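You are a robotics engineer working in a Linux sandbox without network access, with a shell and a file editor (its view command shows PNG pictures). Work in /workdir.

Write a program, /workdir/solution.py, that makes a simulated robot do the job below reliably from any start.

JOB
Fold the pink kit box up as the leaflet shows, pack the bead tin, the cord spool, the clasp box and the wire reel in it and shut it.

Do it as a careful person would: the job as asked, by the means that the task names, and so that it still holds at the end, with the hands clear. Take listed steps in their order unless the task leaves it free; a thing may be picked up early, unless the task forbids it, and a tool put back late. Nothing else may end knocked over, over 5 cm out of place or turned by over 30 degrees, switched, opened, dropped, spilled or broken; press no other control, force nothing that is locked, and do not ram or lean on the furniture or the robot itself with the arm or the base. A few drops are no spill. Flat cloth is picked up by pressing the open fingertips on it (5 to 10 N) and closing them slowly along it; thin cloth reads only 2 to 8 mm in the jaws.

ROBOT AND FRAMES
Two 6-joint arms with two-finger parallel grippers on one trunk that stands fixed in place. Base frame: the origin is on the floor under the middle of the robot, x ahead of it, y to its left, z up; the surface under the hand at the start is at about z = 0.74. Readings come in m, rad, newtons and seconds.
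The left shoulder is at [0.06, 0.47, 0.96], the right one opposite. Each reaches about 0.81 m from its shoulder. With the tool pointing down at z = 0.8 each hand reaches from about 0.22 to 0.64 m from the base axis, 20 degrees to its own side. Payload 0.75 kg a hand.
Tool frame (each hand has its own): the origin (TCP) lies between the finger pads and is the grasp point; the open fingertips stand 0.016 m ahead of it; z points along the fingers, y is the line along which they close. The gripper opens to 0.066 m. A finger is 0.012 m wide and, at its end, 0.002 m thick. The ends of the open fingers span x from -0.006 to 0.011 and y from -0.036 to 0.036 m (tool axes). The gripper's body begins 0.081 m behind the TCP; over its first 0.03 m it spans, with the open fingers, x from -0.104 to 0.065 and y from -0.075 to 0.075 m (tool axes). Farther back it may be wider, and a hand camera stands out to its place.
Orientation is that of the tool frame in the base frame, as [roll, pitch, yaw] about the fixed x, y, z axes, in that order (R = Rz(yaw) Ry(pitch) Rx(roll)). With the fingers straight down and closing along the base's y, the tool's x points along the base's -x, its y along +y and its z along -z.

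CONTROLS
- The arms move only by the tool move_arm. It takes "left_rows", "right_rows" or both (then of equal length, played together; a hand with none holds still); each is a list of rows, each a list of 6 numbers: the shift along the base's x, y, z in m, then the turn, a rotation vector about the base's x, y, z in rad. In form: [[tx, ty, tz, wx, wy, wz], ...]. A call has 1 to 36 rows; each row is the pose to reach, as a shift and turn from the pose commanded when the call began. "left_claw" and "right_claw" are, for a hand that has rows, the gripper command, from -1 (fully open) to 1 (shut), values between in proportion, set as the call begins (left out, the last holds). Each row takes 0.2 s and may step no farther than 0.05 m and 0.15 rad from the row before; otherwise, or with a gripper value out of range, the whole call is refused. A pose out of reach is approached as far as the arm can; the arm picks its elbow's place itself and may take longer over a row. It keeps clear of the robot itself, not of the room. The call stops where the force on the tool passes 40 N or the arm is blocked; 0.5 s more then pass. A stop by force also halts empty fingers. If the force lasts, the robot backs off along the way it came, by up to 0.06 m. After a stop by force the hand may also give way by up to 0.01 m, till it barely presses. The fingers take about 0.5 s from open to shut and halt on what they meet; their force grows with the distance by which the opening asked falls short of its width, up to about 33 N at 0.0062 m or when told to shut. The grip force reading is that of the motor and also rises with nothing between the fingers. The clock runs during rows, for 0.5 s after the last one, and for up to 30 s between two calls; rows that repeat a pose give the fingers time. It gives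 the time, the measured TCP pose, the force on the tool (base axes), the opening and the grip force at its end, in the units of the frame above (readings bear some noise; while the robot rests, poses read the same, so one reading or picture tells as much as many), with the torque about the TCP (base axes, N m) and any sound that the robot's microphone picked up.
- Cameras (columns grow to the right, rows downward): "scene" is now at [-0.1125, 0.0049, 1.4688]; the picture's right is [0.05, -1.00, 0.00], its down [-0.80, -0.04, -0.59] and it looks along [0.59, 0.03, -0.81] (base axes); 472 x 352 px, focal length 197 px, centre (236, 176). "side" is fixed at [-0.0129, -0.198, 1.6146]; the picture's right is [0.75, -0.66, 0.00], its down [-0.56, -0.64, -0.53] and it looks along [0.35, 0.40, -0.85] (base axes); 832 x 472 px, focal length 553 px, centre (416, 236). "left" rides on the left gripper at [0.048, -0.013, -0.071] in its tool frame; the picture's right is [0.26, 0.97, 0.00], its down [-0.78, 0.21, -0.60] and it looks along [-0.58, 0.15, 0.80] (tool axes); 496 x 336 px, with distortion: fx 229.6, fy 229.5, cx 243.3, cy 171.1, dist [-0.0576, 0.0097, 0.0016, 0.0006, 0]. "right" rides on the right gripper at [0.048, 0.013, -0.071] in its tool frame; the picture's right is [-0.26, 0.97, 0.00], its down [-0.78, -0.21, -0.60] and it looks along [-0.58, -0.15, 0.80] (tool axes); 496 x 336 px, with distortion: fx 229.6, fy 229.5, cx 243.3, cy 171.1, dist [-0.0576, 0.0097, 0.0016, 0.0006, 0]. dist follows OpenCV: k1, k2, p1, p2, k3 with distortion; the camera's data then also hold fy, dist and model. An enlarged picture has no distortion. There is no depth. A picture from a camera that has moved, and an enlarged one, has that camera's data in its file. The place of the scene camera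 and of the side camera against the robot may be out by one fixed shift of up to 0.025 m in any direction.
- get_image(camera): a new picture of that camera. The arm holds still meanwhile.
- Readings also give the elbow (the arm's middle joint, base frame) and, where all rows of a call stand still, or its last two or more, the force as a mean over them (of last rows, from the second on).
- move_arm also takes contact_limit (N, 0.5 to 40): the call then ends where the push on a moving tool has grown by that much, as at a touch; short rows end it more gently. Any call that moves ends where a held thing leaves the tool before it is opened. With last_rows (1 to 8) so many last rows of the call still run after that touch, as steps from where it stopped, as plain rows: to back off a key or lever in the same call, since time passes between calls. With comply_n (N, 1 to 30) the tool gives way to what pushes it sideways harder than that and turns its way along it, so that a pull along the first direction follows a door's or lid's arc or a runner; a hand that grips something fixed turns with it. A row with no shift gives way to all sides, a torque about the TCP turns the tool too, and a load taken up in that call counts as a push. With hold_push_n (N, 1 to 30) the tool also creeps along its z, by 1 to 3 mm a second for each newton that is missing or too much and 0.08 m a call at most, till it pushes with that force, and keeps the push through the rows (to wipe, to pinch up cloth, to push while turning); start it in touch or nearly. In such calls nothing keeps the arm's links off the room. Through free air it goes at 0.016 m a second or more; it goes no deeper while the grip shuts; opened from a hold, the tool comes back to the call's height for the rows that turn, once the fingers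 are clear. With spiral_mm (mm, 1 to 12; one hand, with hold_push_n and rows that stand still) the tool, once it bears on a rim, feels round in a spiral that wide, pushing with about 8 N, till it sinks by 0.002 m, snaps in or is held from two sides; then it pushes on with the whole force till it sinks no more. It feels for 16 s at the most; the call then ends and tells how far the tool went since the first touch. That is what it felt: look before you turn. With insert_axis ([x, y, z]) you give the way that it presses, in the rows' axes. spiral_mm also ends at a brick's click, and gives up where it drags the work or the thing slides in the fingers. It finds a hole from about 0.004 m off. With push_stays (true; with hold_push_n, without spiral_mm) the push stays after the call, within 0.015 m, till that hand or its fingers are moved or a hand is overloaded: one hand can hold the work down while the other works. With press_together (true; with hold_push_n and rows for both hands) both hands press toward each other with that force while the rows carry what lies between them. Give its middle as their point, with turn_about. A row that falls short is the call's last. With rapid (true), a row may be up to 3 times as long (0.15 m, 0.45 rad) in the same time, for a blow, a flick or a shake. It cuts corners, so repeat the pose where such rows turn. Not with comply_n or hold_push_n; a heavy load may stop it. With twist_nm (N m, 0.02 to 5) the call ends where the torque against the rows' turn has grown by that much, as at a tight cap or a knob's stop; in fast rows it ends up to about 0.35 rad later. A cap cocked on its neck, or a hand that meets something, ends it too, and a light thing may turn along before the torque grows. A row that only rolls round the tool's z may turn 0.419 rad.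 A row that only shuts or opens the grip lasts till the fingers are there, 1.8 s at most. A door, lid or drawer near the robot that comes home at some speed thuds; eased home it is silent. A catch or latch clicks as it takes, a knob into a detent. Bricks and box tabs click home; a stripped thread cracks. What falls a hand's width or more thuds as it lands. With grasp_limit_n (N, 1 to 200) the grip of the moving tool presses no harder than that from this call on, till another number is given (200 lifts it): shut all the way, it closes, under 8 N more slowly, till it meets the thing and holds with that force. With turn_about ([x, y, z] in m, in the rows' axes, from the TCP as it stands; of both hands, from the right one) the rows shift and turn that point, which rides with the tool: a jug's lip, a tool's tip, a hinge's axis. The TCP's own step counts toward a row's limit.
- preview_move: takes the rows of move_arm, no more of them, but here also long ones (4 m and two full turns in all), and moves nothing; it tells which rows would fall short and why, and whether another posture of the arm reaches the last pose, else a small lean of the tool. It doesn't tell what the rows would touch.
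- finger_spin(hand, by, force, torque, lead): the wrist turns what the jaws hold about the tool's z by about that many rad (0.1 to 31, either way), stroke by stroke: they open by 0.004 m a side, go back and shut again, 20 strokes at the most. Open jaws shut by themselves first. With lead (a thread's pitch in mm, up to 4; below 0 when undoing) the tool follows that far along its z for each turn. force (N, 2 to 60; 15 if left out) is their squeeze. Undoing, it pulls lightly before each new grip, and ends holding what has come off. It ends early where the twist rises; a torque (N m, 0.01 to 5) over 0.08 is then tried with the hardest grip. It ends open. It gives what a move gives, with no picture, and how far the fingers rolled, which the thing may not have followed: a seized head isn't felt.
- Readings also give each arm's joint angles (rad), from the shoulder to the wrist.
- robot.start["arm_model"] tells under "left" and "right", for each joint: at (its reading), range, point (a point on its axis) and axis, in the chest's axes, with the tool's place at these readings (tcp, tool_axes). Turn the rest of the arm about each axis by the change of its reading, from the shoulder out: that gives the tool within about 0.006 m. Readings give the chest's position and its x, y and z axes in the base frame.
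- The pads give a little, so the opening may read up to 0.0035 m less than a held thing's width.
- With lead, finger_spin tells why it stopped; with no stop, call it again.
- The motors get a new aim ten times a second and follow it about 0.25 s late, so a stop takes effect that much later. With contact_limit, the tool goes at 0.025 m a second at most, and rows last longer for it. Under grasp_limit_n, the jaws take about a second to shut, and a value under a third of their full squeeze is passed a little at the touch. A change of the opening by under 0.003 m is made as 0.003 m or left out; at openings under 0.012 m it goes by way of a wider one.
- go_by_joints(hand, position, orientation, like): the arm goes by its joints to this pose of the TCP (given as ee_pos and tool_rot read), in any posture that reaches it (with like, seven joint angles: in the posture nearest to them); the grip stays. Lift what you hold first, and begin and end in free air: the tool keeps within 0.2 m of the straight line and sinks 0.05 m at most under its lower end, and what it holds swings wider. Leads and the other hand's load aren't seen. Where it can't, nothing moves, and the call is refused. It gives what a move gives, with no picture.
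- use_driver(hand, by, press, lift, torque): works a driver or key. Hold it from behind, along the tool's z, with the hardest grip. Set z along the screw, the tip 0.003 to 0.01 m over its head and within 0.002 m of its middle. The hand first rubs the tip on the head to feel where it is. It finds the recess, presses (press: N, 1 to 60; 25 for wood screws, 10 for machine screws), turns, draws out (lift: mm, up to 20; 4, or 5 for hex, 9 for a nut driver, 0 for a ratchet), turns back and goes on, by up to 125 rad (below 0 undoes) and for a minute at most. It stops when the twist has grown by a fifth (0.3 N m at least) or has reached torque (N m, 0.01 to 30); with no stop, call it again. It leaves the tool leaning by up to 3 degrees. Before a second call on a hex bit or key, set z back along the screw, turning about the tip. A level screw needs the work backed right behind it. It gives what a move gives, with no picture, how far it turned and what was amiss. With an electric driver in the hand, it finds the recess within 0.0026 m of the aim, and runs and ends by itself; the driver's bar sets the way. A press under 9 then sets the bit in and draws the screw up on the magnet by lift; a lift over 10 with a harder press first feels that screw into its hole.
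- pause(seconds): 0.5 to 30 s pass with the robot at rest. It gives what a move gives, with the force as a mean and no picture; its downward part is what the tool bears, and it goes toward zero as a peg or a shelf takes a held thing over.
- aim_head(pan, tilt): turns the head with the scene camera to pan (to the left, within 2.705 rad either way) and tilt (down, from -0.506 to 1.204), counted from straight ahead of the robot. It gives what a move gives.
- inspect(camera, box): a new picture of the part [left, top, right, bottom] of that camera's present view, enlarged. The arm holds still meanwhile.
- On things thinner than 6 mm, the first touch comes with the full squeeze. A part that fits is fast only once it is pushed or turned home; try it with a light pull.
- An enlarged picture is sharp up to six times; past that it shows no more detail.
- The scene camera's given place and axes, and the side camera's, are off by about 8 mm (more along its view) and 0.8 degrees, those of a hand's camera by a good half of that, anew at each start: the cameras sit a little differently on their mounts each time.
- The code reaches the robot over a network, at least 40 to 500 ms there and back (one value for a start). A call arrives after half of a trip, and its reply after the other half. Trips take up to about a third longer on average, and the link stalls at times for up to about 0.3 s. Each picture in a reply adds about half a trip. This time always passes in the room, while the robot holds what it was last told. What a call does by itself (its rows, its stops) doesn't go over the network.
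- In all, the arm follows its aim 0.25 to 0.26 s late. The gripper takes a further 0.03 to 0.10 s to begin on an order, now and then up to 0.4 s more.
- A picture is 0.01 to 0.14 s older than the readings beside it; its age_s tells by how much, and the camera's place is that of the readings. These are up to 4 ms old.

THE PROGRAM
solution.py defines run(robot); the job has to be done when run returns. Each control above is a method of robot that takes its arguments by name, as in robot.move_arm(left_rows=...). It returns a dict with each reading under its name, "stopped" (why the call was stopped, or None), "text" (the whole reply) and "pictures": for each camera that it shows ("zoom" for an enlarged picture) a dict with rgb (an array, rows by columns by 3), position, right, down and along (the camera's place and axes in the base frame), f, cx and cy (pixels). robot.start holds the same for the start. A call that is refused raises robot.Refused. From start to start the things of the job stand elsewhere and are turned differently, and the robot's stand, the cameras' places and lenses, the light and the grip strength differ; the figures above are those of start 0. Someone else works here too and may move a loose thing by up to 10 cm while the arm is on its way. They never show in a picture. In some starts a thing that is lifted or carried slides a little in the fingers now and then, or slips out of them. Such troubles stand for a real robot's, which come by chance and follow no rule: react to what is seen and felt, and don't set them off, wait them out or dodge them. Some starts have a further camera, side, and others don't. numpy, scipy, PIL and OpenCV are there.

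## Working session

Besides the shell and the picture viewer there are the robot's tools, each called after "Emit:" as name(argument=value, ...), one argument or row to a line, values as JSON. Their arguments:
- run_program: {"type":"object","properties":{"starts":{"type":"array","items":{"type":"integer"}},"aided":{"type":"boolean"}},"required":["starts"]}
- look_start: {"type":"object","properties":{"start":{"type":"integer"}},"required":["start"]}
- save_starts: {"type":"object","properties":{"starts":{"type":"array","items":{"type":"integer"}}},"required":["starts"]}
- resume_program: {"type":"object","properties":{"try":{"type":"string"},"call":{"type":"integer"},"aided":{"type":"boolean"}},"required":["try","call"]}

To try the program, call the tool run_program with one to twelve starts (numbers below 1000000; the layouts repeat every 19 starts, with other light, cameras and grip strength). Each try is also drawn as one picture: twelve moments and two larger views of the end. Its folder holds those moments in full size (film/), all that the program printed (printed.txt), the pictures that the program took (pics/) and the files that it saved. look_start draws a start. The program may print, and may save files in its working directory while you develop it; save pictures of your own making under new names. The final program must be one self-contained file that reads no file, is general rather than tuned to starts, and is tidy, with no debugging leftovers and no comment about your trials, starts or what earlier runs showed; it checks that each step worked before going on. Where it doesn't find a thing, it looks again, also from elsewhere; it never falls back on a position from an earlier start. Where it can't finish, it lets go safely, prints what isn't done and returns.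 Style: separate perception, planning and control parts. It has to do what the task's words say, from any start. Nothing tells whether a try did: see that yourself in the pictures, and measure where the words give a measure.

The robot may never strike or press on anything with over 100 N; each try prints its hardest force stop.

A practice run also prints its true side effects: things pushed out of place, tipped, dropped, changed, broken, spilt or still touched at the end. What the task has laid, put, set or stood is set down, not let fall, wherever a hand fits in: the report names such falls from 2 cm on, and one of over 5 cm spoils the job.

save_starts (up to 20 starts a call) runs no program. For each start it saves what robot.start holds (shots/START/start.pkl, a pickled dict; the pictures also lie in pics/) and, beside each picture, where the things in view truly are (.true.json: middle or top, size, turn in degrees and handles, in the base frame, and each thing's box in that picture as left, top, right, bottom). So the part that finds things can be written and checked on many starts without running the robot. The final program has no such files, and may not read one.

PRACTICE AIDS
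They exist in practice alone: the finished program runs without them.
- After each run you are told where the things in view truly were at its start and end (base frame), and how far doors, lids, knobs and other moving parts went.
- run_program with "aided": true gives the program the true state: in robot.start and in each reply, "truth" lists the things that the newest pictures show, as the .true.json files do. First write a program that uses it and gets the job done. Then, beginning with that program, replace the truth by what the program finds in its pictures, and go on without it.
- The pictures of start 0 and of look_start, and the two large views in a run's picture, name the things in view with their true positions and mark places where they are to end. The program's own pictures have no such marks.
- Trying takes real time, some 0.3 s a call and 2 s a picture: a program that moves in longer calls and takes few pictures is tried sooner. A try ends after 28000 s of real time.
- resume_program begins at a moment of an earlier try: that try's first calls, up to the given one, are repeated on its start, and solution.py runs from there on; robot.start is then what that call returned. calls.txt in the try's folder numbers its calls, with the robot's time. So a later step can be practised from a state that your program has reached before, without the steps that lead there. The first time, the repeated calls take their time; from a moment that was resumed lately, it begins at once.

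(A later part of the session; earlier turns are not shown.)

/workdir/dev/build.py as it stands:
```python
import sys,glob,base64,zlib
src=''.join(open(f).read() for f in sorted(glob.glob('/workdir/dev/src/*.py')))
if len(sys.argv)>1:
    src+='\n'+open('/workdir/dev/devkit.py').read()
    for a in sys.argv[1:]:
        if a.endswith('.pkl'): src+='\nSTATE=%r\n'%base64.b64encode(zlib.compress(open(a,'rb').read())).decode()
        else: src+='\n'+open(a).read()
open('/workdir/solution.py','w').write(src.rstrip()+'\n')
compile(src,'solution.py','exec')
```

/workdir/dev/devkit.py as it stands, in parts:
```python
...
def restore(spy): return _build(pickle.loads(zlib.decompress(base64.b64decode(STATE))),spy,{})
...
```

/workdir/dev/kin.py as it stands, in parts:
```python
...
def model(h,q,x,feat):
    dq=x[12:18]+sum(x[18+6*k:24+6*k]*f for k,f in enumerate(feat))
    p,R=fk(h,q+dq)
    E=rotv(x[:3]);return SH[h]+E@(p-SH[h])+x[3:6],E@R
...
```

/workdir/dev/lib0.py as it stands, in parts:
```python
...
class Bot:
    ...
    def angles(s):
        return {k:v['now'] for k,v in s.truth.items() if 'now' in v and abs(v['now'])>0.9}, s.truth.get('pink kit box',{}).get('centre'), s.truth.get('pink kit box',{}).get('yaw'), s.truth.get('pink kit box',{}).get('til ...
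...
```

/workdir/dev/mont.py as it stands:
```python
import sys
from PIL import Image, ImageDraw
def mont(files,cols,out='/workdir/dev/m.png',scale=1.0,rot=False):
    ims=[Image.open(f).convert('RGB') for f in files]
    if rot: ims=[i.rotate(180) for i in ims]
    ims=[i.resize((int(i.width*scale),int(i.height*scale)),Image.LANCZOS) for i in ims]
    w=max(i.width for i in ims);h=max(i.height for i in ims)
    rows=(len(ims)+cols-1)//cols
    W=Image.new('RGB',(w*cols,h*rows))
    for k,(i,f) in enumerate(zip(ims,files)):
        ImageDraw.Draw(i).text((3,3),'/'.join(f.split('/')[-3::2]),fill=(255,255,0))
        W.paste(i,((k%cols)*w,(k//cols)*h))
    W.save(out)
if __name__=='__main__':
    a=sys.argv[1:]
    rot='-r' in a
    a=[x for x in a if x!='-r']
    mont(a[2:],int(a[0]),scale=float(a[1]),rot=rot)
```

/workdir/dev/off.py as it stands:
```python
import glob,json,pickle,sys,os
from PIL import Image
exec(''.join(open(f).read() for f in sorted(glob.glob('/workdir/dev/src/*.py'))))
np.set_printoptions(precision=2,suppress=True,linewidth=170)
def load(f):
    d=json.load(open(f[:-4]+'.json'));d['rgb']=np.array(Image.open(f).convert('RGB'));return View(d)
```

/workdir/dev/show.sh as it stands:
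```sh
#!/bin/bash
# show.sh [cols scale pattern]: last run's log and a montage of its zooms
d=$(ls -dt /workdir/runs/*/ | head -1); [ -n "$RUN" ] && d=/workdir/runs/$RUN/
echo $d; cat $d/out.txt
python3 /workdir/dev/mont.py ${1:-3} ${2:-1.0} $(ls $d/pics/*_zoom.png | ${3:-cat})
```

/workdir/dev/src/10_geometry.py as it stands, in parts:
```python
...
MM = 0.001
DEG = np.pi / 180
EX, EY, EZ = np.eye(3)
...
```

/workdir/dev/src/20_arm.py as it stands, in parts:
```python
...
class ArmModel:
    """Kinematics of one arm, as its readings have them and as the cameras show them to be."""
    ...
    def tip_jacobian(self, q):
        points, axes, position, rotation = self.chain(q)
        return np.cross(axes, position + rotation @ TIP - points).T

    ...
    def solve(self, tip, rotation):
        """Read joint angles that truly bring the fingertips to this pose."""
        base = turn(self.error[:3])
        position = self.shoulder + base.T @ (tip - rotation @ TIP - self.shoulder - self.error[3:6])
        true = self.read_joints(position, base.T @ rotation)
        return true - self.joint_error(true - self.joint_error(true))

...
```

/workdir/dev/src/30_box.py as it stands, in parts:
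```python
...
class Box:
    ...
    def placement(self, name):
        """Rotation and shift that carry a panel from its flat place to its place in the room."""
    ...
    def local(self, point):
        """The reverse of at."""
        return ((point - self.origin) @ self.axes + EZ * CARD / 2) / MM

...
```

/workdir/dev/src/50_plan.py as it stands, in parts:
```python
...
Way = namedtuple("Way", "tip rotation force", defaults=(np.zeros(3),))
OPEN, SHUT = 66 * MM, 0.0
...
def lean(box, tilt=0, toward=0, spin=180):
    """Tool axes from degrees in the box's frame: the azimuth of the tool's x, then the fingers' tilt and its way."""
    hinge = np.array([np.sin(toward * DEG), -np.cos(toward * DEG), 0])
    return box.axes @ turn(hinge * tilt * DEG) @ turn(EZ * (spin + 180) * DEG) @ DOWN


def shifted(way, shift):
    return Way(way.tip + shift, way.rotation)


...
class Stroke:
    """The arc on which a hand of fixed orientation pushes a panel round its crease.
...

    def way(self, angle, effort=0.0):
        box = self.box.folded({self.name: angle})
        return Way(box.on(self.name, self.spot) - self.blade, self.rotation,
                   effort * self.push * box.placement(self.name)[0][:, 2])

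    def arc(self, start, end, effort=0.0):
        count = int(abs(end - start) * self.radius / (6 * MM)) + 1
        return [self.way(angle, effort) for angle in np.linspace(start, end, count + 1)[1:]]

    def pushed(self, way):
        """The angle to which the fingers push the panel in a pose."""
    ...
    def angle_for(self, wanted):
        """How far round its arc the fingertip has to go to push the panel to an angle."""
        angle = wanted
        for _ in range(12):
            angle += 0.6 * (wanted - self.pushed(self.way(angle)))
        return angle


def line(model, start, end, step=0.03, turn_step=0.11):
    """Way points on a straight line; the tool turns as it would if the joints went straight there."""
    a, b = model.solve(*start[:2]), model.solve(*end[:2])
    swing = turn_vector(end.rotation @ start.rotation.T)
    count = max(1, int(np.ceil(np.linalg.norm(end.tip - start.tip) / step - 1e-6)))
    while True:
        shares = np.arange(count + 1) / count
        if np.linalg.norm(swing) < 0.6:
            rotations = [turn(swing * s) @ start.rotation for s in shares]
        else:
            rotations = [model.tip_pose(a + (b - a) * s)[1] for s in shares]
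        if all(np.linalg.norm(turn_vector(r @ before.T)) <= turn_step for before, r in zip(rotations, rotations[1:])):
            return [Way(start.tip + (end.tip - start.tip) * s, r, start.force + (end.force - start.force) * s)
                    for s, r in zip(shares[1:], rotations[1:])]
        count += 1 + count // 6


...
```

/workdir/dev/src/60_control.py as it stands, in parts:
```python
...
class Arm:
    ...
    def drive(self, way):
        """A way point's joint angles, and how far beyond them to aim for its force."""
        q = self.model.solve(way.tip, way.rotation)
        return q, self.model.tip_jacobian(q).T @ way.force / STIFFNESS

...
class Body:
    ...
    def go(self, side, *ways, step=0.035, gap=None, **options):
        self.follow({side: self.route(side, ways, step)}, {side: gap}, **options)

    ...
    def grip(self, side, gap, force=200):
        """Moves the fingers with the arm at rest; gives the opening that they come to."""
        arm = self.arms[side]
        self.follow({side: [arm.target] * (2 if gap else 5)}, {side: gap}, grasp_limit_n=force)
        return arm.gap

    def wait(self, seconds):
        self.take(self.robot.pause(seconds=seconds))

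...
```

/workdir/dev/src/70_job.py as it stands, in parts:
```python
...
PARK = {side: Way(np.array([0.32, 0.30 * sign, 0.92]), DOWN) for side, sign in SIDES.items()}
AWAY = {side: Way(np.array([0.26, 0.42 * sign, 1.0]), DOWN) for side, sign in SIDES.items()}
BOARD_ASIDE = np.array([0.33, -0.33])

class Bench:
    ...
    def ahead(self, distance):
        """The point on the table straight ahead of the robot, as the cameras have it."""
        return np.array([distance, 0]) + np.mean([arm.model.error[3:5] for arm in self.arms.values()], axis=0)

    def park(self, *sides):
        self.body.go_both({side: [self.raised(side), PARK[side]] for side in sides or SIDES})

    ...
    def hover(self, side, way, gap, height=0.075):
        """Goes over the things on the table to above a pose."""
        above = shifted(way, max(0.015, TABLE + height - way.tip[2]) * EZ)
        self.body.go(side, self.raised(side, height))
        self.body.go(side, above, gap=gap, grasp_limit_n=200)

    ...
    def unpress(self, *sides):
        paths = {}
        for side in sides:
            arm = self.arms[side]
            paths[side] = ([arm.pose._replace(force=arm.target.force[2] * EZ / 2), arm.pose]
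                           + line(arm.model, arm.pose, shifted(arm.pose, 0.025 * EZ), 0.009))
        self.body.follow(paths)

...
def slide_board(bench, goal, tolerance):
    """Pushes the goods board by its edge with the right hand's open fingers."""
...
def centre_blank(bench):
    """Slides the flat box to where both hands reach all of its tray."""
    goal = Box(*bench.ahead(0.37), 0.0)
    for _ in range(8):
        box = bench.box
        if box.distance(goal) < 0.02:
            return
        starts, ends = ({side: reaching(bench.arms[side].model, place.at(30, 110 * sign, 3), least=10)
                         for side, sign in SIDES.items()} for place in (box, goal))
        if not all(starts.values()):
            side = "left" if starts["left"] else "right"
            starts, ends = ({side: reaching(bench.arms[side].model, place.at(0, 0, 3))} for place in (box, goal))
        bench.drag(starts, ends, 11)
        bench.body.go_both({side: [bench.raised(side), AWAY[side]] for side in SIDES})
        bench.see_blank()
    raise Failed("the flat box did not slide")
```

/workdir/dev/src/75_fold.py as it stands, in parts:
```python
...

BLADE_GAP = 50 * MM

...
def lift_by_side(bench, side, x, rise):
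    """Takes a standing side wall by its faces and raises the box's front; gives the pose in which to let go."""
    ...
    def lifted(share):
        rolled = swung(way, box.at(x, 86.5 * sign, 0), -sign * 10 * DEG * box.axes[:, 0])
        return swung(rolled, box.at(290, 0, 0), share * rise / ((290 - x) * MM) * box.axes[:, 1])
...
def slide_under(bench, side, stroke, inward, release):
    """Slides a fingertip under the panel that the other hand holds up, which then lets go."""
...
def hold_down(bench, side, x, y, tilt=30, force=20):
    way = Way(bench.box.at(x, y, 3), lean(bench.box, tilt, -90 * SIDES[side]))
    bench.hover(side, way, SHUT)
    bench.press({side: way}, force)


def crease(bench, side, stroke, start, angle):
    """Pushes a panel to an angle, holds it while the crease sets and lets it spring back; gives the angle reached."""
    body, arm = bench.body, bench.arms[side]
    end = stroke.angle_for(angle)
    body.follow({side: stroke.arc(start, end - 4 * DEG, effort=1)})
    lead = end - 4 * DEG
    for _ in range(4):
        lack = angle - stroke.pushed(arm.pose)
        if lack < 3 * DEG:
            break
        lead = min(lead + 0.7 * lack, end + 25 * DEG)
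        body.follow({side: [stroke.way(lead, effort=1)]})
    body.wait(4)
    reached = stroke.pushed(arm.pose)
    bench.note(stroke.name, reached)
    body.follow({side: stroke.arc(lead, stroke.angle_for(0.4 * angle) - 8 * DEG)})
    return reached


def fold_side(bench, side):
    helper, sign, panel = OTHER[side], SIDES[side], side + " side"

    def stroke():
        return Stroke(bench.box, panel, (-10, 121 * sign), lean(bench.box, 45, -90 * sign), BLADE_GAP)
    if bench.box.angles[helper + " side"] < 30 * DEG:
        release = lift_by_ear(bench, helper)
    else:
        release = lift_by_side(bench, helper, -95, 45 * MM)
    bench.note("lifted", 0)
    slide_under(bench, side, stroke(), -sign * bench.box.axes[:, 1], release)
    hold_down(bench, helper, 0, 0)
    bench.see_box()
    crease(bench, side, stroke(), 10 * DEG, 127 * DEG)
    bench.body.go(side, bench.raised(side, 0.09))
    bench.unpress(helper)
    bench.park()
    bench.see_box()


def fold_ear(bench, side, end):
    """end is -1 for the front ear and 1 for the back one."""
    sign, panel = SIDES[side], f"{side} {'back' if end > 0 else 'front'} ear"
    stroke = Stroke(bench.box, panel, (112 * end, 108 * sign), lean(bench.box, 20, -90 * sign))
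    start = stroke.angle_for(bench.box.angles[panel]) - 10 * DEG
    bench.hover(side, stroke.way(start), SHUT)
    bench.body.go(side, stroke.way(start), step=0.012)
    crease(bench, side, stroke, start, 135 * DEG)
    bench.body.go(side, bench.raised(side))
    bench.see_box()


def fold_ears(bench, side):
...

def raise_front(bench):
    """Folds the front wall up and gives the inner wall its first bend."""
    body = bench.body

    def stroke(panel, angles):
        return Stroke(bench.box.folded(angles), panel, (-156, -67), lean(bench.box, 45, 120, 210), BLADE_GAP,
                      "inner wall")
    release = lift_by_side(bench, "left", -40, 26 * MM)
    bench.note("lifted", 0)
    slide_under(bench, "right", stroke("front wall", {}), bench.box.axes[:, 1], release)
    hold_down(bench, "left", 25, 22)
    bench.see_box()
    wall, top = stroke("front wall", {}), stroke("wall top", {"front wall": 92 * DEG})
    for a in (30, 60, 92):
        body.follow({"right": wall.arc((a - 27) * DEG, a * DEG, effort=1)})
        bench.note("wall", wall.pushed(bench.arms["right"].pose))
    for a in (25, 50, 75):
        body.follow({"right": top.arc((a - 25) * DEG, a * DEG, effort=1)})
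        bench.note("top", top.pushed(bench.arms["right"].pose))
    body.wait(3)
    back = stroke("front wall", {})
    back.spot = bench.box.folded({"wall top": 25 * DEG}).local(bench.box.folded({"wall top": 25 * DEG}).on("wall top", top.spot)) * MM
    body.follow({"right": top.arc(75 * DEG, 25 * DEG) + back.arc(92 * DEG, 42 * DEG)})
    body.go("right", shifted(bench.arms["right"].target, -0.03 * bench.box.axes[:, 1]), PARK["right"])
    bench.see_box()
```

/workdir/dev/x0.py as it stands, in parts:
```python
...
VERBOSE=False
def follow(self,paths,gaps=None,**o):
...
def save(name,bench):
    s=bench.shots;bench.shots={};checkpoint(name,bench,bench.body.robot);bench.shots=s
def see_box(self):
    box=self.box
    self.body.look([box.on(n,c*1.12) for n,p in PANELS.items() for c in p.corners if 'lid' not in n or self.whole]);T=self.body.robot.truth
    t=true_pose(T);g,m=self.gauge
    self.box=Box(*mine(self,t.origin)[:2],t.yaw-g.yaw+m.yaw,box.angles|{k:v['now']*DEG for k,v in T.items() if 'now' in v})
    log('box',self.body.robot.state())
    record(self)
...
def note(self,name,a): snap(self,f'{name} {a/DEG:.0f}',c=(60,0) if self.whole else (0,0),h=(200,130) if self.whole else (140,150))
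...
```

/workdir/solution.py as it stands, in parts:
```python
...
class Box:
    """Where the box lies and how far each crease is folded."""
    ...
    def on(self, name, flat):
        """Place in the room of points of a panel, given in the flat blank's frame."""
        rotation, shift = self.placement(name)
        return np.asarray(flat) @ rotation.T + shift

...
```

Emit:
resume_program(
  try="030_start7",
  call=237,
  aided=true,
)

```text
start 7: the program ran to its end; ended at 500 s after 31 calls; force stops 1, the hardest at 41 N; side effects: kit board was pushed out of place; kit box is still touched; kit box inner is still touched; picture: runs/031_start7/film.png
truly, at the start (base frame, m): pink kit box middle [0.348, 0.189, 0.741], turned -125.0 degrees; bead tin middle [0.381, -0.132, 0.759], turned -5.0 degrees; pink kit box inside top [0.349, 0.188, 0.743], turned -125.0 degrees; cord spool middle [0.302, -0.125, 0.759], turned -5.0 degrees; clasp box middle [0.294, -0.204, 0.759], turned -5.0 degrees; wire reel middle [0.374, -0.212, 0.758], turned -5.0 degrees; pink kit box right side middle [0.284, 0.099, 0.741], turned to 0.0 degrees (shut 90.0, open 0.0); pink kit box right back ear middle [0.361, 0.044, 0.741], turned to 0.0 degrees (shut 90.0, open 0.0); pink kit box back wall middle [0.425, 0.134, 0.741], turned to -0.0 degrees (shut 90.0, open 0.0); goods board middle [0.338, -0.168, 0.745], turned -5.0 degrees; pink kit box right front ear middle [0.204, 0.155, 0.741], turned to -0.0 degrees (shut 90.0, open 0.0); pink kit box front wall middle [0.27, 0.244, 0.741], turned to -0.0 degrees (shut 90.0, open 0.0); pink kit box right lid wing middle [0.443, -0.002, 0.741], turned to 0.0 degrees (shut 90.0, open 0.0); pink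 kit box wall top middle [0.248, 0.259, 0.741], turned to -0.0 degrees (shut 90.0, open 0.0); pink kit box lid middle [0.499, 0.081, 0.741], turned to 0.0 degrees (shut 90.0, open 0.0); pink kit box left side middle [0.411, 0.278, 0.741], turned to 0.0 degrees (shut 90.0, open 0.0)
truly, at the end (base frame, m): pink kit box middle [0.389, 0.03, 0.741], turned -94.0 degrees; bead tin middle [0.366, -0.278, 0.759], turned -5.0 degrees; pink kit box inside top [0.391, 0.03, 0.743], turned -94.0 degrees; cord spool middle [0.287, -0.271, 0.759], turned -5.0 degrees; clasp box middle [0.28, -0.351, 0.759], turned -5.0 degrees; wire reel middle [0.36, -0.357, 0.758], turned -5.0 degrees; pink kit box right front ear middle [0.334, -0.043, 0.772], turned to 130.0 degrees (shut 90.0, open 0.0); pink kit box back wall middle [0.484, 0.023, 0.741], turned to 0.0 degrees (shut 90.0, open 0.0); pink kit box left back ear middle [0.469, 0.099, 0.774], turned to 78.0 degrees (shut 90.0, open 0.0); pink kit box inner wall middle [0.339, 0.034, 0.815], turned to 2.8 degrees (shut 90.0, open 0.0); pink kit box left side middle [0.397, 0.127, 0.762], turned to 61.7 degrees (shut 90.0, open 0.0); pink kit box wall top middle [0.33, 0.035, 0.791], turned to 4.8 degrees (shut 90.0, open 0.0); pink kit box front wall middle [0.323, 0.035, 0.765], turned to 103.1 degrees (shut 90.0, open 0.0); pink kit box left front ear middle [0.344, 0.11, 0.773], turned to 125.8 degrees (shut 90.0, open 0.0); pink kit box right back ear middle [0.458, -0.049, 0.774], turned to 77.0 degrees (shut 90.0, open 0.0); pink kit box right side middle [0.382, -0.067, 0.763], turned to 64.1 degrees (shut 90.0, open 0.0)
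truly, parts that move: pink kit box right side turns from 90 (shut) to 0 (open) degrees: 0 at the start, 0 to 91.5 on the way, 64.1 at the end; pink kit box right back ear turns from 90 (shut) to 0 (open) degrees: 0 at the start, 0 to 134.6 on the way, 77 at the end; pink kit box back wall turns from 90 (shut) to 0 (open) degrees: -0 at the start, -0.4 to 1.5 on the way, 0 at the end; pink kit box right front ear turns from 90 (shut) to 0 (open) degrees: -0 at the start, -1.2 to 134.1 on the way, 130 at the end; pink kit box front wall turns from 90 (shut) to 0 (open) degrees: -0 at the start, -0 to 103.4 on the way, 103.1 at the end; pink kit box right lid wing turns from 90 (shut) to 0 (open) degrees: 0 at the start, 0 to 0.3 on the way, 0.3 at the end; pink kit box wall top turns from 90 (shut) to 0 (open) degrees: -0 at the start, -0 to 9.2 on the way, 4.8 at the end; pink kit box lid turns from 90 (shut) to 0 (open) degrees: 0 at the start, 0 to 0 on the way, -0 at the end
EXC
```

```bash
cd /workdir; dev/show.sh 4 0.75 "tail -n 8" | cut -c1-280
```

```text
/workdir/runs/031_start7/
lifted 0 [243 t466] lbe=78 lfe=64 ls=60 rfe=71 rs=76 [0.375, 0.004, 0.76] -4.0 tilt 5 ('l', array([-36.8,  99.3,  46.8]), array([-0.9,  0. , -3.5]), 1.9)
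   !! clearance 6 right cube deck call 247
   !! clearance 7 right cube deck call 248
   !! clearance 6 right cube deck call 249
   !! clearance 6 right cube deck call 250
   !! clearance 6 right cube deck call 251
   !! clearance 6 right cube deck call 252
   !! clearance 6 right cube deck call 253
   !! clearance 6 right cube deck call 254
   !! clearance 6 right cube deck call 255
   !! clearance 6 right cube deck call 256
box [257 t487] fw=5 lbe=78 lfe=64 ls=68 rbe=77 rfe=71 rs=76 wt=1 [0.377, 0.014, 0.741] -6.0 tilt 0
wall 46 [259 t490] fw=27 iw=4 lbe=78 lfe=64 ls=68 rbe=77 rfe=71 rs=76 wt=5 [0.378, 0.019, 0.741] -9.0 tilt 0 ('l', array([22.4, 14. ,  3.3]), array([ 1.2,  2.1, 17.9]), 0.0) ('r', array([-157.8,  -56.7,   54.4]), array([-3.6, -5.6, -5. ]), 50.2)
wall 78 [261 t492] fw=64 iw=4 lbe=78 lfe=78 ls=68 rbe=77 rfe=80 rs=72 wt=5 [0.378, 0.019, 0.741] -9.0 tilt 0 ('l', array([22.4, 14.2,  3.3]), array([ 1. ,  1.5, 16.4]), 0.0) ('r', array([-121.2,  -57. ,   88.1]), array([-2.5, -5.4, -4.8]), 49.9)
wall 105 [263 t495] fw=96 iw=5 lbe=78 lfe=106 ls=68 rbe=77 rfe=109 rs=71 wt=7 [0.378, 0.019, 0.741] -10.0 tilt 0 ('l', array([22.5, 14.3,  3.3]), array([ 2. ,  1.3, 17.9]), 0.0) ('r', array([-78.2, -57.7,  97.2]), array([-8.7, -9.5,  0.2]), 50.2)
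top 40 [265 t496] fw=98 iw=6 lbe=78 lfe=113 ls=67 rbe=77 rfe=118 rs=69 wt=9 [0.383, 0.022, 0.741] -8.0 tilt 0 ('l', array([26.5, 18. ,  3.3]), array([ 2.7,  2.6, 17.4]), 0.0) ('r', array([-66.7, -56.6,  96.9]), array([-13.1, -14. ,   7.8]), 49.3)
top 49 [267 t498] fw=101 iw=3 lbe=78 lfe=122 ls=64 rbe=77 rfe=126 rs=67 wt=8 [0.387, 0.026, 0.741] -6.0 tilt 0 ('l', array([30.2, 22.8,  3.1]), array([ 3. ,  4.4, 17.7]), 0.0) ('r', array([-57.6, -54.4,  96. ]), array([-15.5, -19.3,  21.1]), 48.3)
   >> 268 stopped in row 3 (right hand): the force on the tool passed its limit at 41 N (the readings are from after the stop); the commanded pose is now the measured one
Traceback (most recent call last):
  File "solution.py", line 1084, in run
    try: main(Spy(robot))
         ~~~~^^^^^^^^^^^^
  File "solution.py", line 1182, in main
    raise_front(bench);save('front',bench)
    ~~~~~~~~~~~^^^^^^^
  File "solution.py", line 1031, in raise_front
    body.follow({"right": top.arc((a - 25) * DEG, a * DEG, effort=1)})
    ~~~~~~~~~~~^^^^^^^^^^^^^^^^^^^^^^^^^^^^^^^^^^^^^^^^^^^^^^^^^^^^^^^
  File "solution.py", line 1142, in follow
    _follow(self,paths,gaps,**o)
    ~~~~~~~^^^^^^^^^^^^^^^^^^^^^
  File "solution.py", line 687, in follow
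    raise Failed(f"a move was cut short: {reply['stopped'] or 'out of reach'}")
<run_path>.Failed: a move was cut short: stopped in row 3 (right hand): the force on the tool passed its limit at 41 N (the readings are from after the stop); the commanded pose is now the measured one
```

View /workdir/dev/m.png

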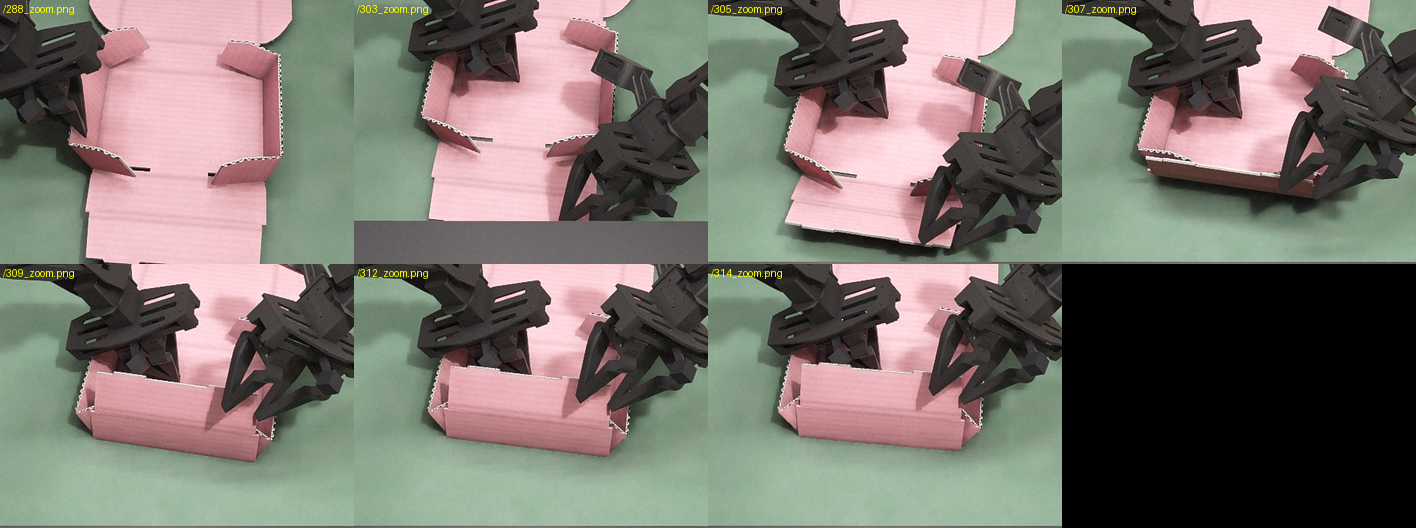

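```bash
cd /workdir; cut -c1-150 runs/025_start4/out.txt | head -22
```

```text
press [1.1 1.3 0.9] [ 0.4 -1.9 13.8]
rel 65.1 [ -10.9 -111.1   27.1] [1.  0.5 1. ]
140 128.9 [ -5.5 -62.7  28.4] [-3.3 -5.6  4.5]
rel 70.7 [ -11.2 -111.5   26.5] [0.8 1.3 1.4]
150 139.7 [ -6.5 -58.   25.8] [ -5.2 -10.6  10.2]
rel 77.4 [ -10.7 -110.9   27. ] [0.9 0.6 2.2]
160 144.8 [ -6.3 -54.9  24.1] [ -8.3 -13.9  16.2]
rel 82.5 [ -11.1 -109.8   27.8] [0.9 0.9 3.3]
170 151.8 [ -5.9 -51.6  21.3] [-10.9 -18.8  21.9]
rel 87.7 [ -11.  -111.4   28.2] [-0.3  1.   2.3]
180 160.9 [ -7.4 -49.3  15.1] [-11.  -17.7  22.1]
rel 92.1 [ -10.8 -110.6   27.8] [0.4 1.1 2.6]
180 160.9 [ -7.5 -49.7  14.9] [-10.6 -17.8  21.8]
rel 96.0 [ -10.5 -110.6   27.4] [0.9 1.2 1.7]
180 160.9 [ -7.9 -49.   14.8] [ -9.6 -18.1  21.4]
rel 96.2 [ -11.3 -110.3   27.6] [0.3 1.9 2. ]
180 160.9 [ -7.4 -48.1  14.9] [-10.1 -16.7  21.4]
rel 96.3 [ -11.2 -111.2   27.2] [1.  1.5 1.9]
later 96.3 [ -11.2 -111.2   27.2] [1.  1.5 1.9]
later 96.3 [ -11.2 -111.2   27.2] [1.  1.5 1.9]
CHECKPOINT folded call 168
press [ 1.9  0.1 18.4] [ 1.4  0.8 13.4]
```

```bash
cd /workdir; python3 - <<'E'
p='dev/src/50_plan.py';s=open(p).read()
s=s.replace('''    def way(self, angle, effort=0.0):''','''    def way(self, angle, push=0.0):''').replace('''        return Way(box.on(self.name, self.spot) - self.blade, self.rotation,
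                   effort * self.push * box.placement(self.name)[0][:, 2])''','''        return Way(box.on(self.name, self.spot) - self.blade, self.rotation, push * box.placement(self.name)[0][:, 2])''')
s=s.replace("def arc(self, start, end, effort=0.0):","def arc(self, start, end, push=0.0):").replace("self.way(angle, effort) for","self.way(angle, push) for")
s=s.replace('''def line(''','''def roll_way(box, wall, roll, gap):
    """Pose in which the right hand's far finger, closing along the box, pushes the inner wall round its top."""
    folded = box.folded({"front wall": wall, "wall top": roll / 2, "inner wall": roll / 2})
    rotation = lean(box, 25 * max(0, 1 - roll / (90 * DEG)), 0, 270)
    if roll:
        touch = folded.on("inner wall", MM * np.array([-154, -30, -1.4]))
    else:
        touch = folded.on("inner wall", MM * np.array([-174, -30, -1.4])) - 20 * MM * EZ
    push = min(5, 2 + roll / (5 * DEG)) * folded.placement("inner wall")[0][:, 2]
    return Way(touch - rotation @ [0, -gap / 2 - 1.8 * MM, 0], rotation, push)


def line(''')
open(p,'w').write(s)

p='dev/src/75_fold.py';s=open(p).read()
s=s.replace("BLADE_GAP = 50 * MM","BLADE_GAP, BLADE_TILT = 56 * MM, 50")
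s=s.replace("lean(bench.box, 45, -90 * sign), BLADE_GAP","lean(bench.box, BLADE_TILT, -90 * sign), BLADE_GAP")
s=s.replace("-sign * 10 * DEG * box.axes[:, 0]","-sign * 3 * DEG * box.axes[:, 0]").replace("lift_by_side(bench, helper, -95, 45 * MM)","lift_by_side(bench, helper, -52, 44 * MM)")
a=s.index('def crease');b=s.index('def fold_side')
s=s[:a]+'''def crease(bench, side, stroke, path, angle, most):
    """Pushes a panel along a path and on to an angle with up to most newtons, lets the crease set and backs off."""
    body, arm = bench.body, bench.arms[side]
    end, push = stroke.angle_for(angle), stroke.push
    body.follow({side: path})
    for _ in range(7):
        lack = angle - stroke.pushed(arm.pose)
        if lack < 2 * DEG or push >= most:
            break
        q, aim = arm.drive(stroke.way(end, 1))
        give = stroke.way(end, 1).force @ arm.model.tip_jacobian(q) @ aim
        push = min(push + min(lack * stroke.radius / give, 6), most)
        body.follow({side: [stroke.way(end, push)]})
    body.wait(5)
    bench.note(f"{stroke.name} {push:.0f} N", stroke.pushed(arm.pose))
    body.follow({side: [arm.target._replace(force=arm.target.force * share) for share in (0.6, 0.3)]
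                 + stroke.arc(end, stroke.angle_for(0.45 * angle) - 5 * DEG)})


'''+s[b:]
s=s.replace('''    def stroke():
        return Stroke(bench.box, panel, (-10, 121 * sign),''','''    def stroke(y):
        return Stroke(bench.box, panel, (-5, y * sign),''').replace("slide_under(bench, side, stroke(), -sign","slide_under(bench, side, stroke(120), -sign")
s=s.replace("hold_down(bench, helper, 0, 0)","hold_down(bench, helper, 0, -5 * sign)")
s=s.replace("crease(bench, side, stroke(), 10 * DEG, 127 * DEG)",'''inner, outer = stroke(120), stroke(125.5)
    path = inner.arc(10 * DEG, 60 * DEG, inner.push) + outer.arc(60 * DEG, outer.angle_for(147 * DEG), outer.push)
    crease(bench, side, outer, path, 147 * DEG, 26)''')
s=s.replace("crease(bench, side, stroke, start, 135 * DEG)","crease(bench, side, stroke, stroke.arc(start, stroke.angle_for(138 * DEG), stroke.push), 138 * DEG, 6)")
a=s.index('def raise_front')
s=s[:a]+'''def raise_front(bench):
    """Folds the front wall up, with the inner wall still in line with it."""
    body = bench.body

    def stroke(angle):
        toward = max(65, 120 - angle / DEG)
        return Stroke(bench.box, "front wall", (-156, -66), lean(bench.box, BLADE_TILT, toward, toward + 90), BLADE_GAP)
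    release = lift_by_side(bench, "left", -42, 28 * MM)
    bench.note("lifted", 0)
    slide_under(bench, "right", stroke(0), bench.box.axes[:, 1], release)
    hold_down(bench, "left", 15, 18, force=24)
    bench.see_box()
    body.follow({"right": [stroke(angle).way(angle, 2) for angle in np.arange(8, 89, 4) * DEG]})
    body.wait(4)
    bench.note("wall", 0)
    body.follow({"right": [stroke(angle).way(angle) for angle in np.arange(84, 36, -6) * DEG]})
    body.go("right", shifted(bench.arms["right"].target, -0.07 * bench.box.axes[:, 1]), PARK["right"])
    bench.see_box()


def roll_front(bench):
    """Rolls the inner wall over the ears and pinches it to the front wall till its tabs click."""
    body, box, arm = bench.body, bench.box, bench.arms["right"]
    upright, gap = 91 * DEG, 36 * MM
    path = [roll_way(box, wall, 0, SHUT) for wall in np.linspace(box.angles["front wall"], upright, 10)]
    before = shifted(path[0], -0.008 * box.axes[:, 0])
    bench.hover("right", before, SHUT, 0.115)
    body.go("right", before, step=0.012)
    body.follow({"right": path + [roll_way(box, upright, roll, SHUT) for roll in np.arange(5, 31, 5) * DEG]})
    bench.note("roll", 30 * DEG)
    body.follow({"right": [roll_way(box, upright, 30 * DEG, gap)] * 3}, {"right": gap})
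    for a in (60, 90, 115, 135):
        body.follow({"right": [roll_way(box, upright, roll, gap) for roll in np.linspace(a - 20, a, 4) * DEG]})
        bench.note("roll", a * DEG)
    bench.unpress("left")
    bench.park("left")
    bench.note("free", 0)
    body.grip("right", SHUT, 30)
    bench.note("pinch", 0)
    body.grip("right", 30 * MM)
    bench.park("right")
    bench.see_box()


'''
open(p,'w').write(s)
p='dev/src/70_job.py';s=open(p).read()
s=s.replace("BOARD_ASIDE = np.array([0.33, -0.33])","BOARD_ASIDE = np.array([0.33, -0.385])").replace("bench.ahead(0.37)","bench.ahead(0.385)")
open(p,'w').write(s)
E
cat > dev/x.py <<'E'
def main(robot):
    global VERBOSE
    bench=restore(robot)
    slide_board(bench,BOARD_ASIDE,0.03)
    bench.park()
    fold_side(bench,'right');save('right',bench)
    assert bench.box.angles['right side']>1
    fold_side(bench,'left');save('sides',bench)
    assert bench.box.angles['left side']>1
    fold_ears(bench,'left');fold_ears(bench,'right');save('ears',bench)
    raise_front(bench);save('front',bench)
    roll_front(bench);save('tray',bench)
E
cat > /tmp/a.py <<'E'
exec(open('/workdir/dev/off.py').read())
b=Box(.38,0,0);m=ArmModel('right',[0.06,-0.47,0.96])
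for w,r,g in((52,0,0),(91,0,0),(91,30,0),(91,30,.036),(91,90,.036),(91,135,.036)):
    y=roll_way(b,w*DEG,r*DEG,g);print(b.local(y.tip),y.rotation[:,1],y.force,m.solve(*y[:2]))
E
python3 /tmp/a.py; python3 dev/build.py dev/x0.py dev/x.py runs/027_start7/ck_ready.pkl
```

```text
[-137.38  -30.     60.47] [-0.91  0.   -0.42] [1.58 0.   1.23] [ 1.37  0.58  1.64 -0.55  0.9   0.14]
[-72.84 -30.    83.05] [-0.91  0.   -0.42] [ 2.    0.   -0.03] [ 1.23  0.58  1.54 -0.52  0.93 -0.04]
[-57.08 -30.    79.63] [-0.96  0.   -0.29] [ 4.29  0.   -2.58] [ 1.15  0.62  1.45 -0.32  0.98 -0.26]
[-74.32 -30.    74.47] [-0.96  0.   -0.29] [ 4.29  0.   -2.58] [ 1.18  0.61  1.49 -0.33  0.96 -0.21]
[-57.08 -30.    53.91] [-1.  0.  0.] [-0.09  0.   -5.  ] [ 1.04  0.74  1.29  0.    1.12 -0.54]
[-63.52 -30.    31.13] [-1.  0.  0.] [-3.6   0.   -3.47] [ 1.05  0.77  1.32  0.    1.06 -0.52]
```

Emit:
resume_program(
  try="027_start7",
  call=119,
  aided=true,
)

```text
start 7: the program ran to its end; ended at 522 s after 152 calls; force stops 0; side effects: kit board was pushed out of place; kit box is still touched; kit box inner is still touched; picture: runs/032_start7/film.png
truly, at the start (base frame, m): pink kit box middle [0.348, 0.189, 0.741], turned -125.0 degrees; bead tin middle [0.381, -0.132, 0.759], turned -5.0 degrees; pink kit box inside top [0.349, 0.188, 0.743], turned -125.0 degrees; cord spool middle [0.302, -0.125, 0.759], turned -5.0 degrees; clasp box middle [0.294, -0.204, 0.759], turned -5.0 degrees; wire reel middle [0.374, -0.212, 0.758], turned -5.0 degrees; pink kit box right side middle [0.284, 0.099, 0.741], turned to 0.0 degrees (shut 90.0, open 0.0); pink kit box right back ear middle [0.361, 0.044, 0.741], turned to 0.0 degrees (shut 90.0, open 0.0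); pink kit box back wall middle [0.425, 0.134, 0.741], turned to -0.0 degrees (shut 90.0, open 0.0); goods board middle [0.338, -0.168, 0.745], turned -5.0 degrees; pink kit box right front ear middle [0.204, 0.155, 0.741], turned to -0.0 degrees (shut 90.0, open 0.0); pink kit box front wall middle [0.27, 0.244, 0.741], turned to -0.0 degrees (shut 90.0, open 0.0); pink kit box right lid wing middle [0.443, -0.002, 0.741], turned to 0.0 degrees (shut 90.0, open 0.0); pink kit box wall top middle [0.248, 0.259, 0.741], turned to -0.0 degrees (shut 90.0, open 0.0); pink kit box lid middle [0.499, 0.081, 0.741], turned to 0.0 degrees (shut 90.0, open 0.0); pink kit box left side middle [0.411, 0.278, 0.741], turned to 0.0 degrees (shut 90.0, open 0.0)
truly, at the end (base frame, m): pink kit box middle [0.415, 0.019, 0.741], turned -98.0 degrees; bead tin middle [0.367, -0.331, 0.759], turned -5.0 degrees; pink kit box inside top [0.416, 0.019, 0.743], turned -98.0 degrees; cord spool middle [0.287, -0.324, 0.759], turned -5.0 degrees; clasp box middle [0.28, -0.404, 0.759], turned -5.0 degrees; wire reel middle [0.36, -0.41, 0.758], turned -5.0 degrees; pink kit box right front ear middle [0.328, -0.037, 0.773], turned to 71.7 degrees (shut 90.0, open 0.0); pink kit box inner wall middle [0.298, 0.036, 0.803], turned to 4.0 degrees (shut 90.0, open 0.0); pink kit box left side middle [0.429, 0.113, 0.764], turned to 68.5 degrees (shut 90.0, open 0.0); pink kit box back wall middle [0.509, 0.005, 0.742], turned to 0.0 degrees (shut 90.0, open 0.0); pink kit box wall top middle [0.312, 0.034, 0.78], turned to 5.4 degrees (shut 90.0, open 0.0); pink kit box left back ear middle [0.51, 0.082, 0.771], turned to 49.0 degrees (shut 90.0, open 0.0); pink kit box front wall middle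 [0.329, 0.032, 0.76], turned to 49.7 degrees (shut 90.0, open 0.0); pink kit box left front ear middle [0.348, 0.099, 0.773], turned to 70.3 degrees (shut 90.0, open 0.0); pink kit box right side middle [0.401, -0.074, 0.764], turned to 70.5 degrees (shut 90.0, open 0.0); pink kit box right back ear middle [0.488, -0.068, 0.77], turned to 49.3 degrees (shut 90.0, open 0.0)
truly, parts that move: pink kit box right side turns from 90 (shut) to 0 (open) degrees: 0 at the start, 0 to 145.8 on the way, 70.5 at the end; pink kit box right back ear turns from 90 (shut) to 0 (open) degrees: 0 at the start, -26.9 to 86.1 on the way, 49.3 at the end; pink kit box back wall turns from 90 (shut) to 0 (open) degrees: -0 at the start, -0.7 to 2.2 on the way, 0 at the end; pink kit box right front ear turns from 90 (shut) to 0 (open) degrees: -0 at the start, -26.9 to 107.8 on the way, 71.7 at the end; pink kit box front wall turns from 90 (shut) to 0 (open) degrees: -0 at the start, -0.1 to 49.7 on the way, 49.7 at the end; pink kit box right lid wing turns from 90 (shut) to 0 (open) degrees: 0 at the start, 0 to 0.4 on the way, 0.3 at the end; pink kit box wall top turns from 90 (shut) to 0 (open) degrees: -0 at the start, -0 to 5.4 on the way, 5.4 at the end; pink kit box lid turns from 90 (shut) to 0 (open) degrees: 0 at the start, 0 to 0 on the way, -0 at the end
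EXC
```

```bash
cd /workdir; dev/show.sh 4 0.75 "tail -n 12" | sed 's/array//g; s/  */ /g' | cut -c1-250
```

```text
/workdir/runs/032_start7/
board [0.323, -0.314, 0.745] -5.0
board [0.323, -0.367, 0.745] -5.0
lifted 0 [140 t276] [0.367, 0.007, 0.763] -1.0 tilt 5 ('l', ([-128.1, 109.1, 33.6]), ([-0.3, -0. , -3.9]), 33.3)
box [154 t297] lfe=1 ls=1 rs=16 [0.366, 0.008, 0.741] -2.0 tilt 0
right side 12 N 147 [159 t309] lfe=1 ls=1 rbe=-27 rfe=-27 rs=146 [0.365, 0.01, 0.741] -3.0 tilt 0 ('l', ([5.3, 7.7, 3.5]), ([ 1. , -2.5, 16.9]), 0.0) ('r', ([ -4.9, -37.8, 45. ]), ([ 0.4, -7.5, 9.4]), 55.0)
box [164 t320] lfe=1 ls=1 rbe=-12 rfe=-12 rs=86 [0.365, 0.01, 0.742] -3.0 tilt 0
CHECKPOINT right call 164
lifted 0 [170 t330] bw=1 lfe=1 ls=1 rbe=-12 rfe=-12 rs=79 [0.37, 0.009, 0.773] -3.0 tilt 8 ('r', ([-46. , -89.7, 67.4]), ([-0.4, -0.1, -3.3]), 1.9)
box [184 t352] lfe=1 ls=13 rbe=-12 rfe=-12 rs=83 [0.369, 0.005, 0.741] -3.0 tilt 0
left side 9 N 147 [188 t363] lbe=-28 lfe=-28 ls=146 rbe=-12 rfe=-12 rs=83 [0.37, 0.004, 0.741] -4.0 tilt 0 ('l', ([-6.3, 37.6, 45.1]), ([-2.4, 10.3, 8.6]), 55.7) ('r', ([-2.7, -4.6, 2.2]), ([-0.9, 1.1, 17.5]), 0.0)
box [193 t373] lbe=-12 lfe=-12 ls=86 rbe=-12 rfe=-12 rs=83 [0.37, 0.004, 0.742] -4.0 tilt 0
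CHECKPOINT sides call 193
left back ear 6 N 116 [206 t399] lbe=85 ls=92 rbe=-12 rfe=-12 rs=83 [0.365, 0.004, 0.741] -2.0 tilt 0 ('l', ([76.1, 60.8, 29.8]), ([9. , 5.2, 3.4]), 0.0) ('r', ([ -5. , -21.4, 2.3]), ([-1. , -1.6, 15.6]), 0.0)
box [209 t403] lbe=49 ls=86 rbe=-12 rfe=-12 rs=83 [0.365, 0.004, 0.741] -2.0 tilt 0
left front ear 5 N 139 [217 t421] lbe=49 lfe=102 ls=92 rbe=-12 rfe=-12 rs=83 [0.387, -0.009, 0.741] -1.0 tilt 0 ('l', ([-60.4, 43.9, 26.5]), ([-6.6, 1.8, 2.7]), 0.0) ('r', ([ 18. , -30.9, 2.5]), ([ 3.8, -2.2, 12.9]), 0.0)
box [220 t425] lbe=49 lfe=57 ls=86 rbe=-12 rfe=-12 rs=83 [0.387, -0.009, 0.741] -1.0 tilt 0
right back ear 6 N 115 [235 t456] lbe=49 lfe=57 ls=86 rbe=86 rs=92 [0.383, -0.009, 0.741] -3.0 tilt 0 ('l', ([-3. , 20.3, 3.6]), ([-1.6, 1.8, 16.1]), 0.0) ('r', ([ 75. , -61.2, 31.5]), ([ 9.2, -4.3, 3.7]), 0.0)
box [238 t460] lbe=49 lfe=57 ls=86 rbe=50 rs=86 [0.383, -0.009, 0.741] -3.0 tilt 0
right front ear 6 N 139 [245 t477] lbe=49 lfe=57 ls=86 rbe=49 rfe=108 rs=90 [0.409, 0.007, 0.741] -4.0 tilt 0 ('l', ([20.8, 33.6, 3.3]), ([ 4. , 3. , 11.7]), 0.0) ('r', ([-57.5, -44.2, 28.3]), ([-5.4, -2.7, 1.5]), 0.0)
box [248 t481] lbe=49 lfe=57 ls=86 rbe=49 rfe=61 rs=86 [0.409, 0.007, 0.741] -4.0 tilt 0
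CHECKPOINT ears call 250
lifted 0 [256 t496] lbe=49 lfe=57 ls=80 rfe=61 rs=86 [0.412, 0.007, 0.762] -4.0 tilt 6 ('l', ([-38.1, 90.3, 52.9]), ([-0.8, -0.7, -3.9]), 1.9)
box [270 t518] fw=6 lbe=49 lfe=57 ls=86 rbe=49 rfe=61 rs=86 wt=2 [0.413, 0.016, 0.741] -6.0 tilt 0
 !! uneasy right [1.07, 0.38, 2.13, -2.89, 0.23, -1.79] 13 of 21 call 271
 >> 271 right hand out of reach, approached as far as the arm can: row 13 (row 13: joint 4 at its end (1 is at the shoulder); short by 0.006 m and 0.052 rad)
Traceback (most recent call last):
 File "solution.py", line 1114, in run
 try: main(Spy(robot))
 ~~~~^^^^^^^^^^^^
 File "solution.py", line 1219, in main
 raise_front(bench);save('front',bench)
 ~~~~~~~~~~~^^^^^^^
 File "solution.py", line 1039, in raise_front
 body.follow({"right": [stroke(angle).way(angle, 2) for angle in np.arange(8, 89, 4) * DEG]})
 ~~~~~~~~~~~^^^^^^^^^^^^^^^^^^^^^^^^^^^^^^^^^^^^^^^^^^^^^^^^^^^^^^^^^^^^^^^^^^^^^^^^^^^^^^^^^
 File "solution.py", line 1172, in follow
 _follow(self,paths,gaps,**o)
 ~~~~~~~^^^^^^^^^^^^^^^^^^^^^
 File "solution.py", line 698, in follow
 raise Failed(f"a move was cut short: {reply['stopped'] or 'out of reach'}")
<run_path>.Failed: a move was cut short: out of reach
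```

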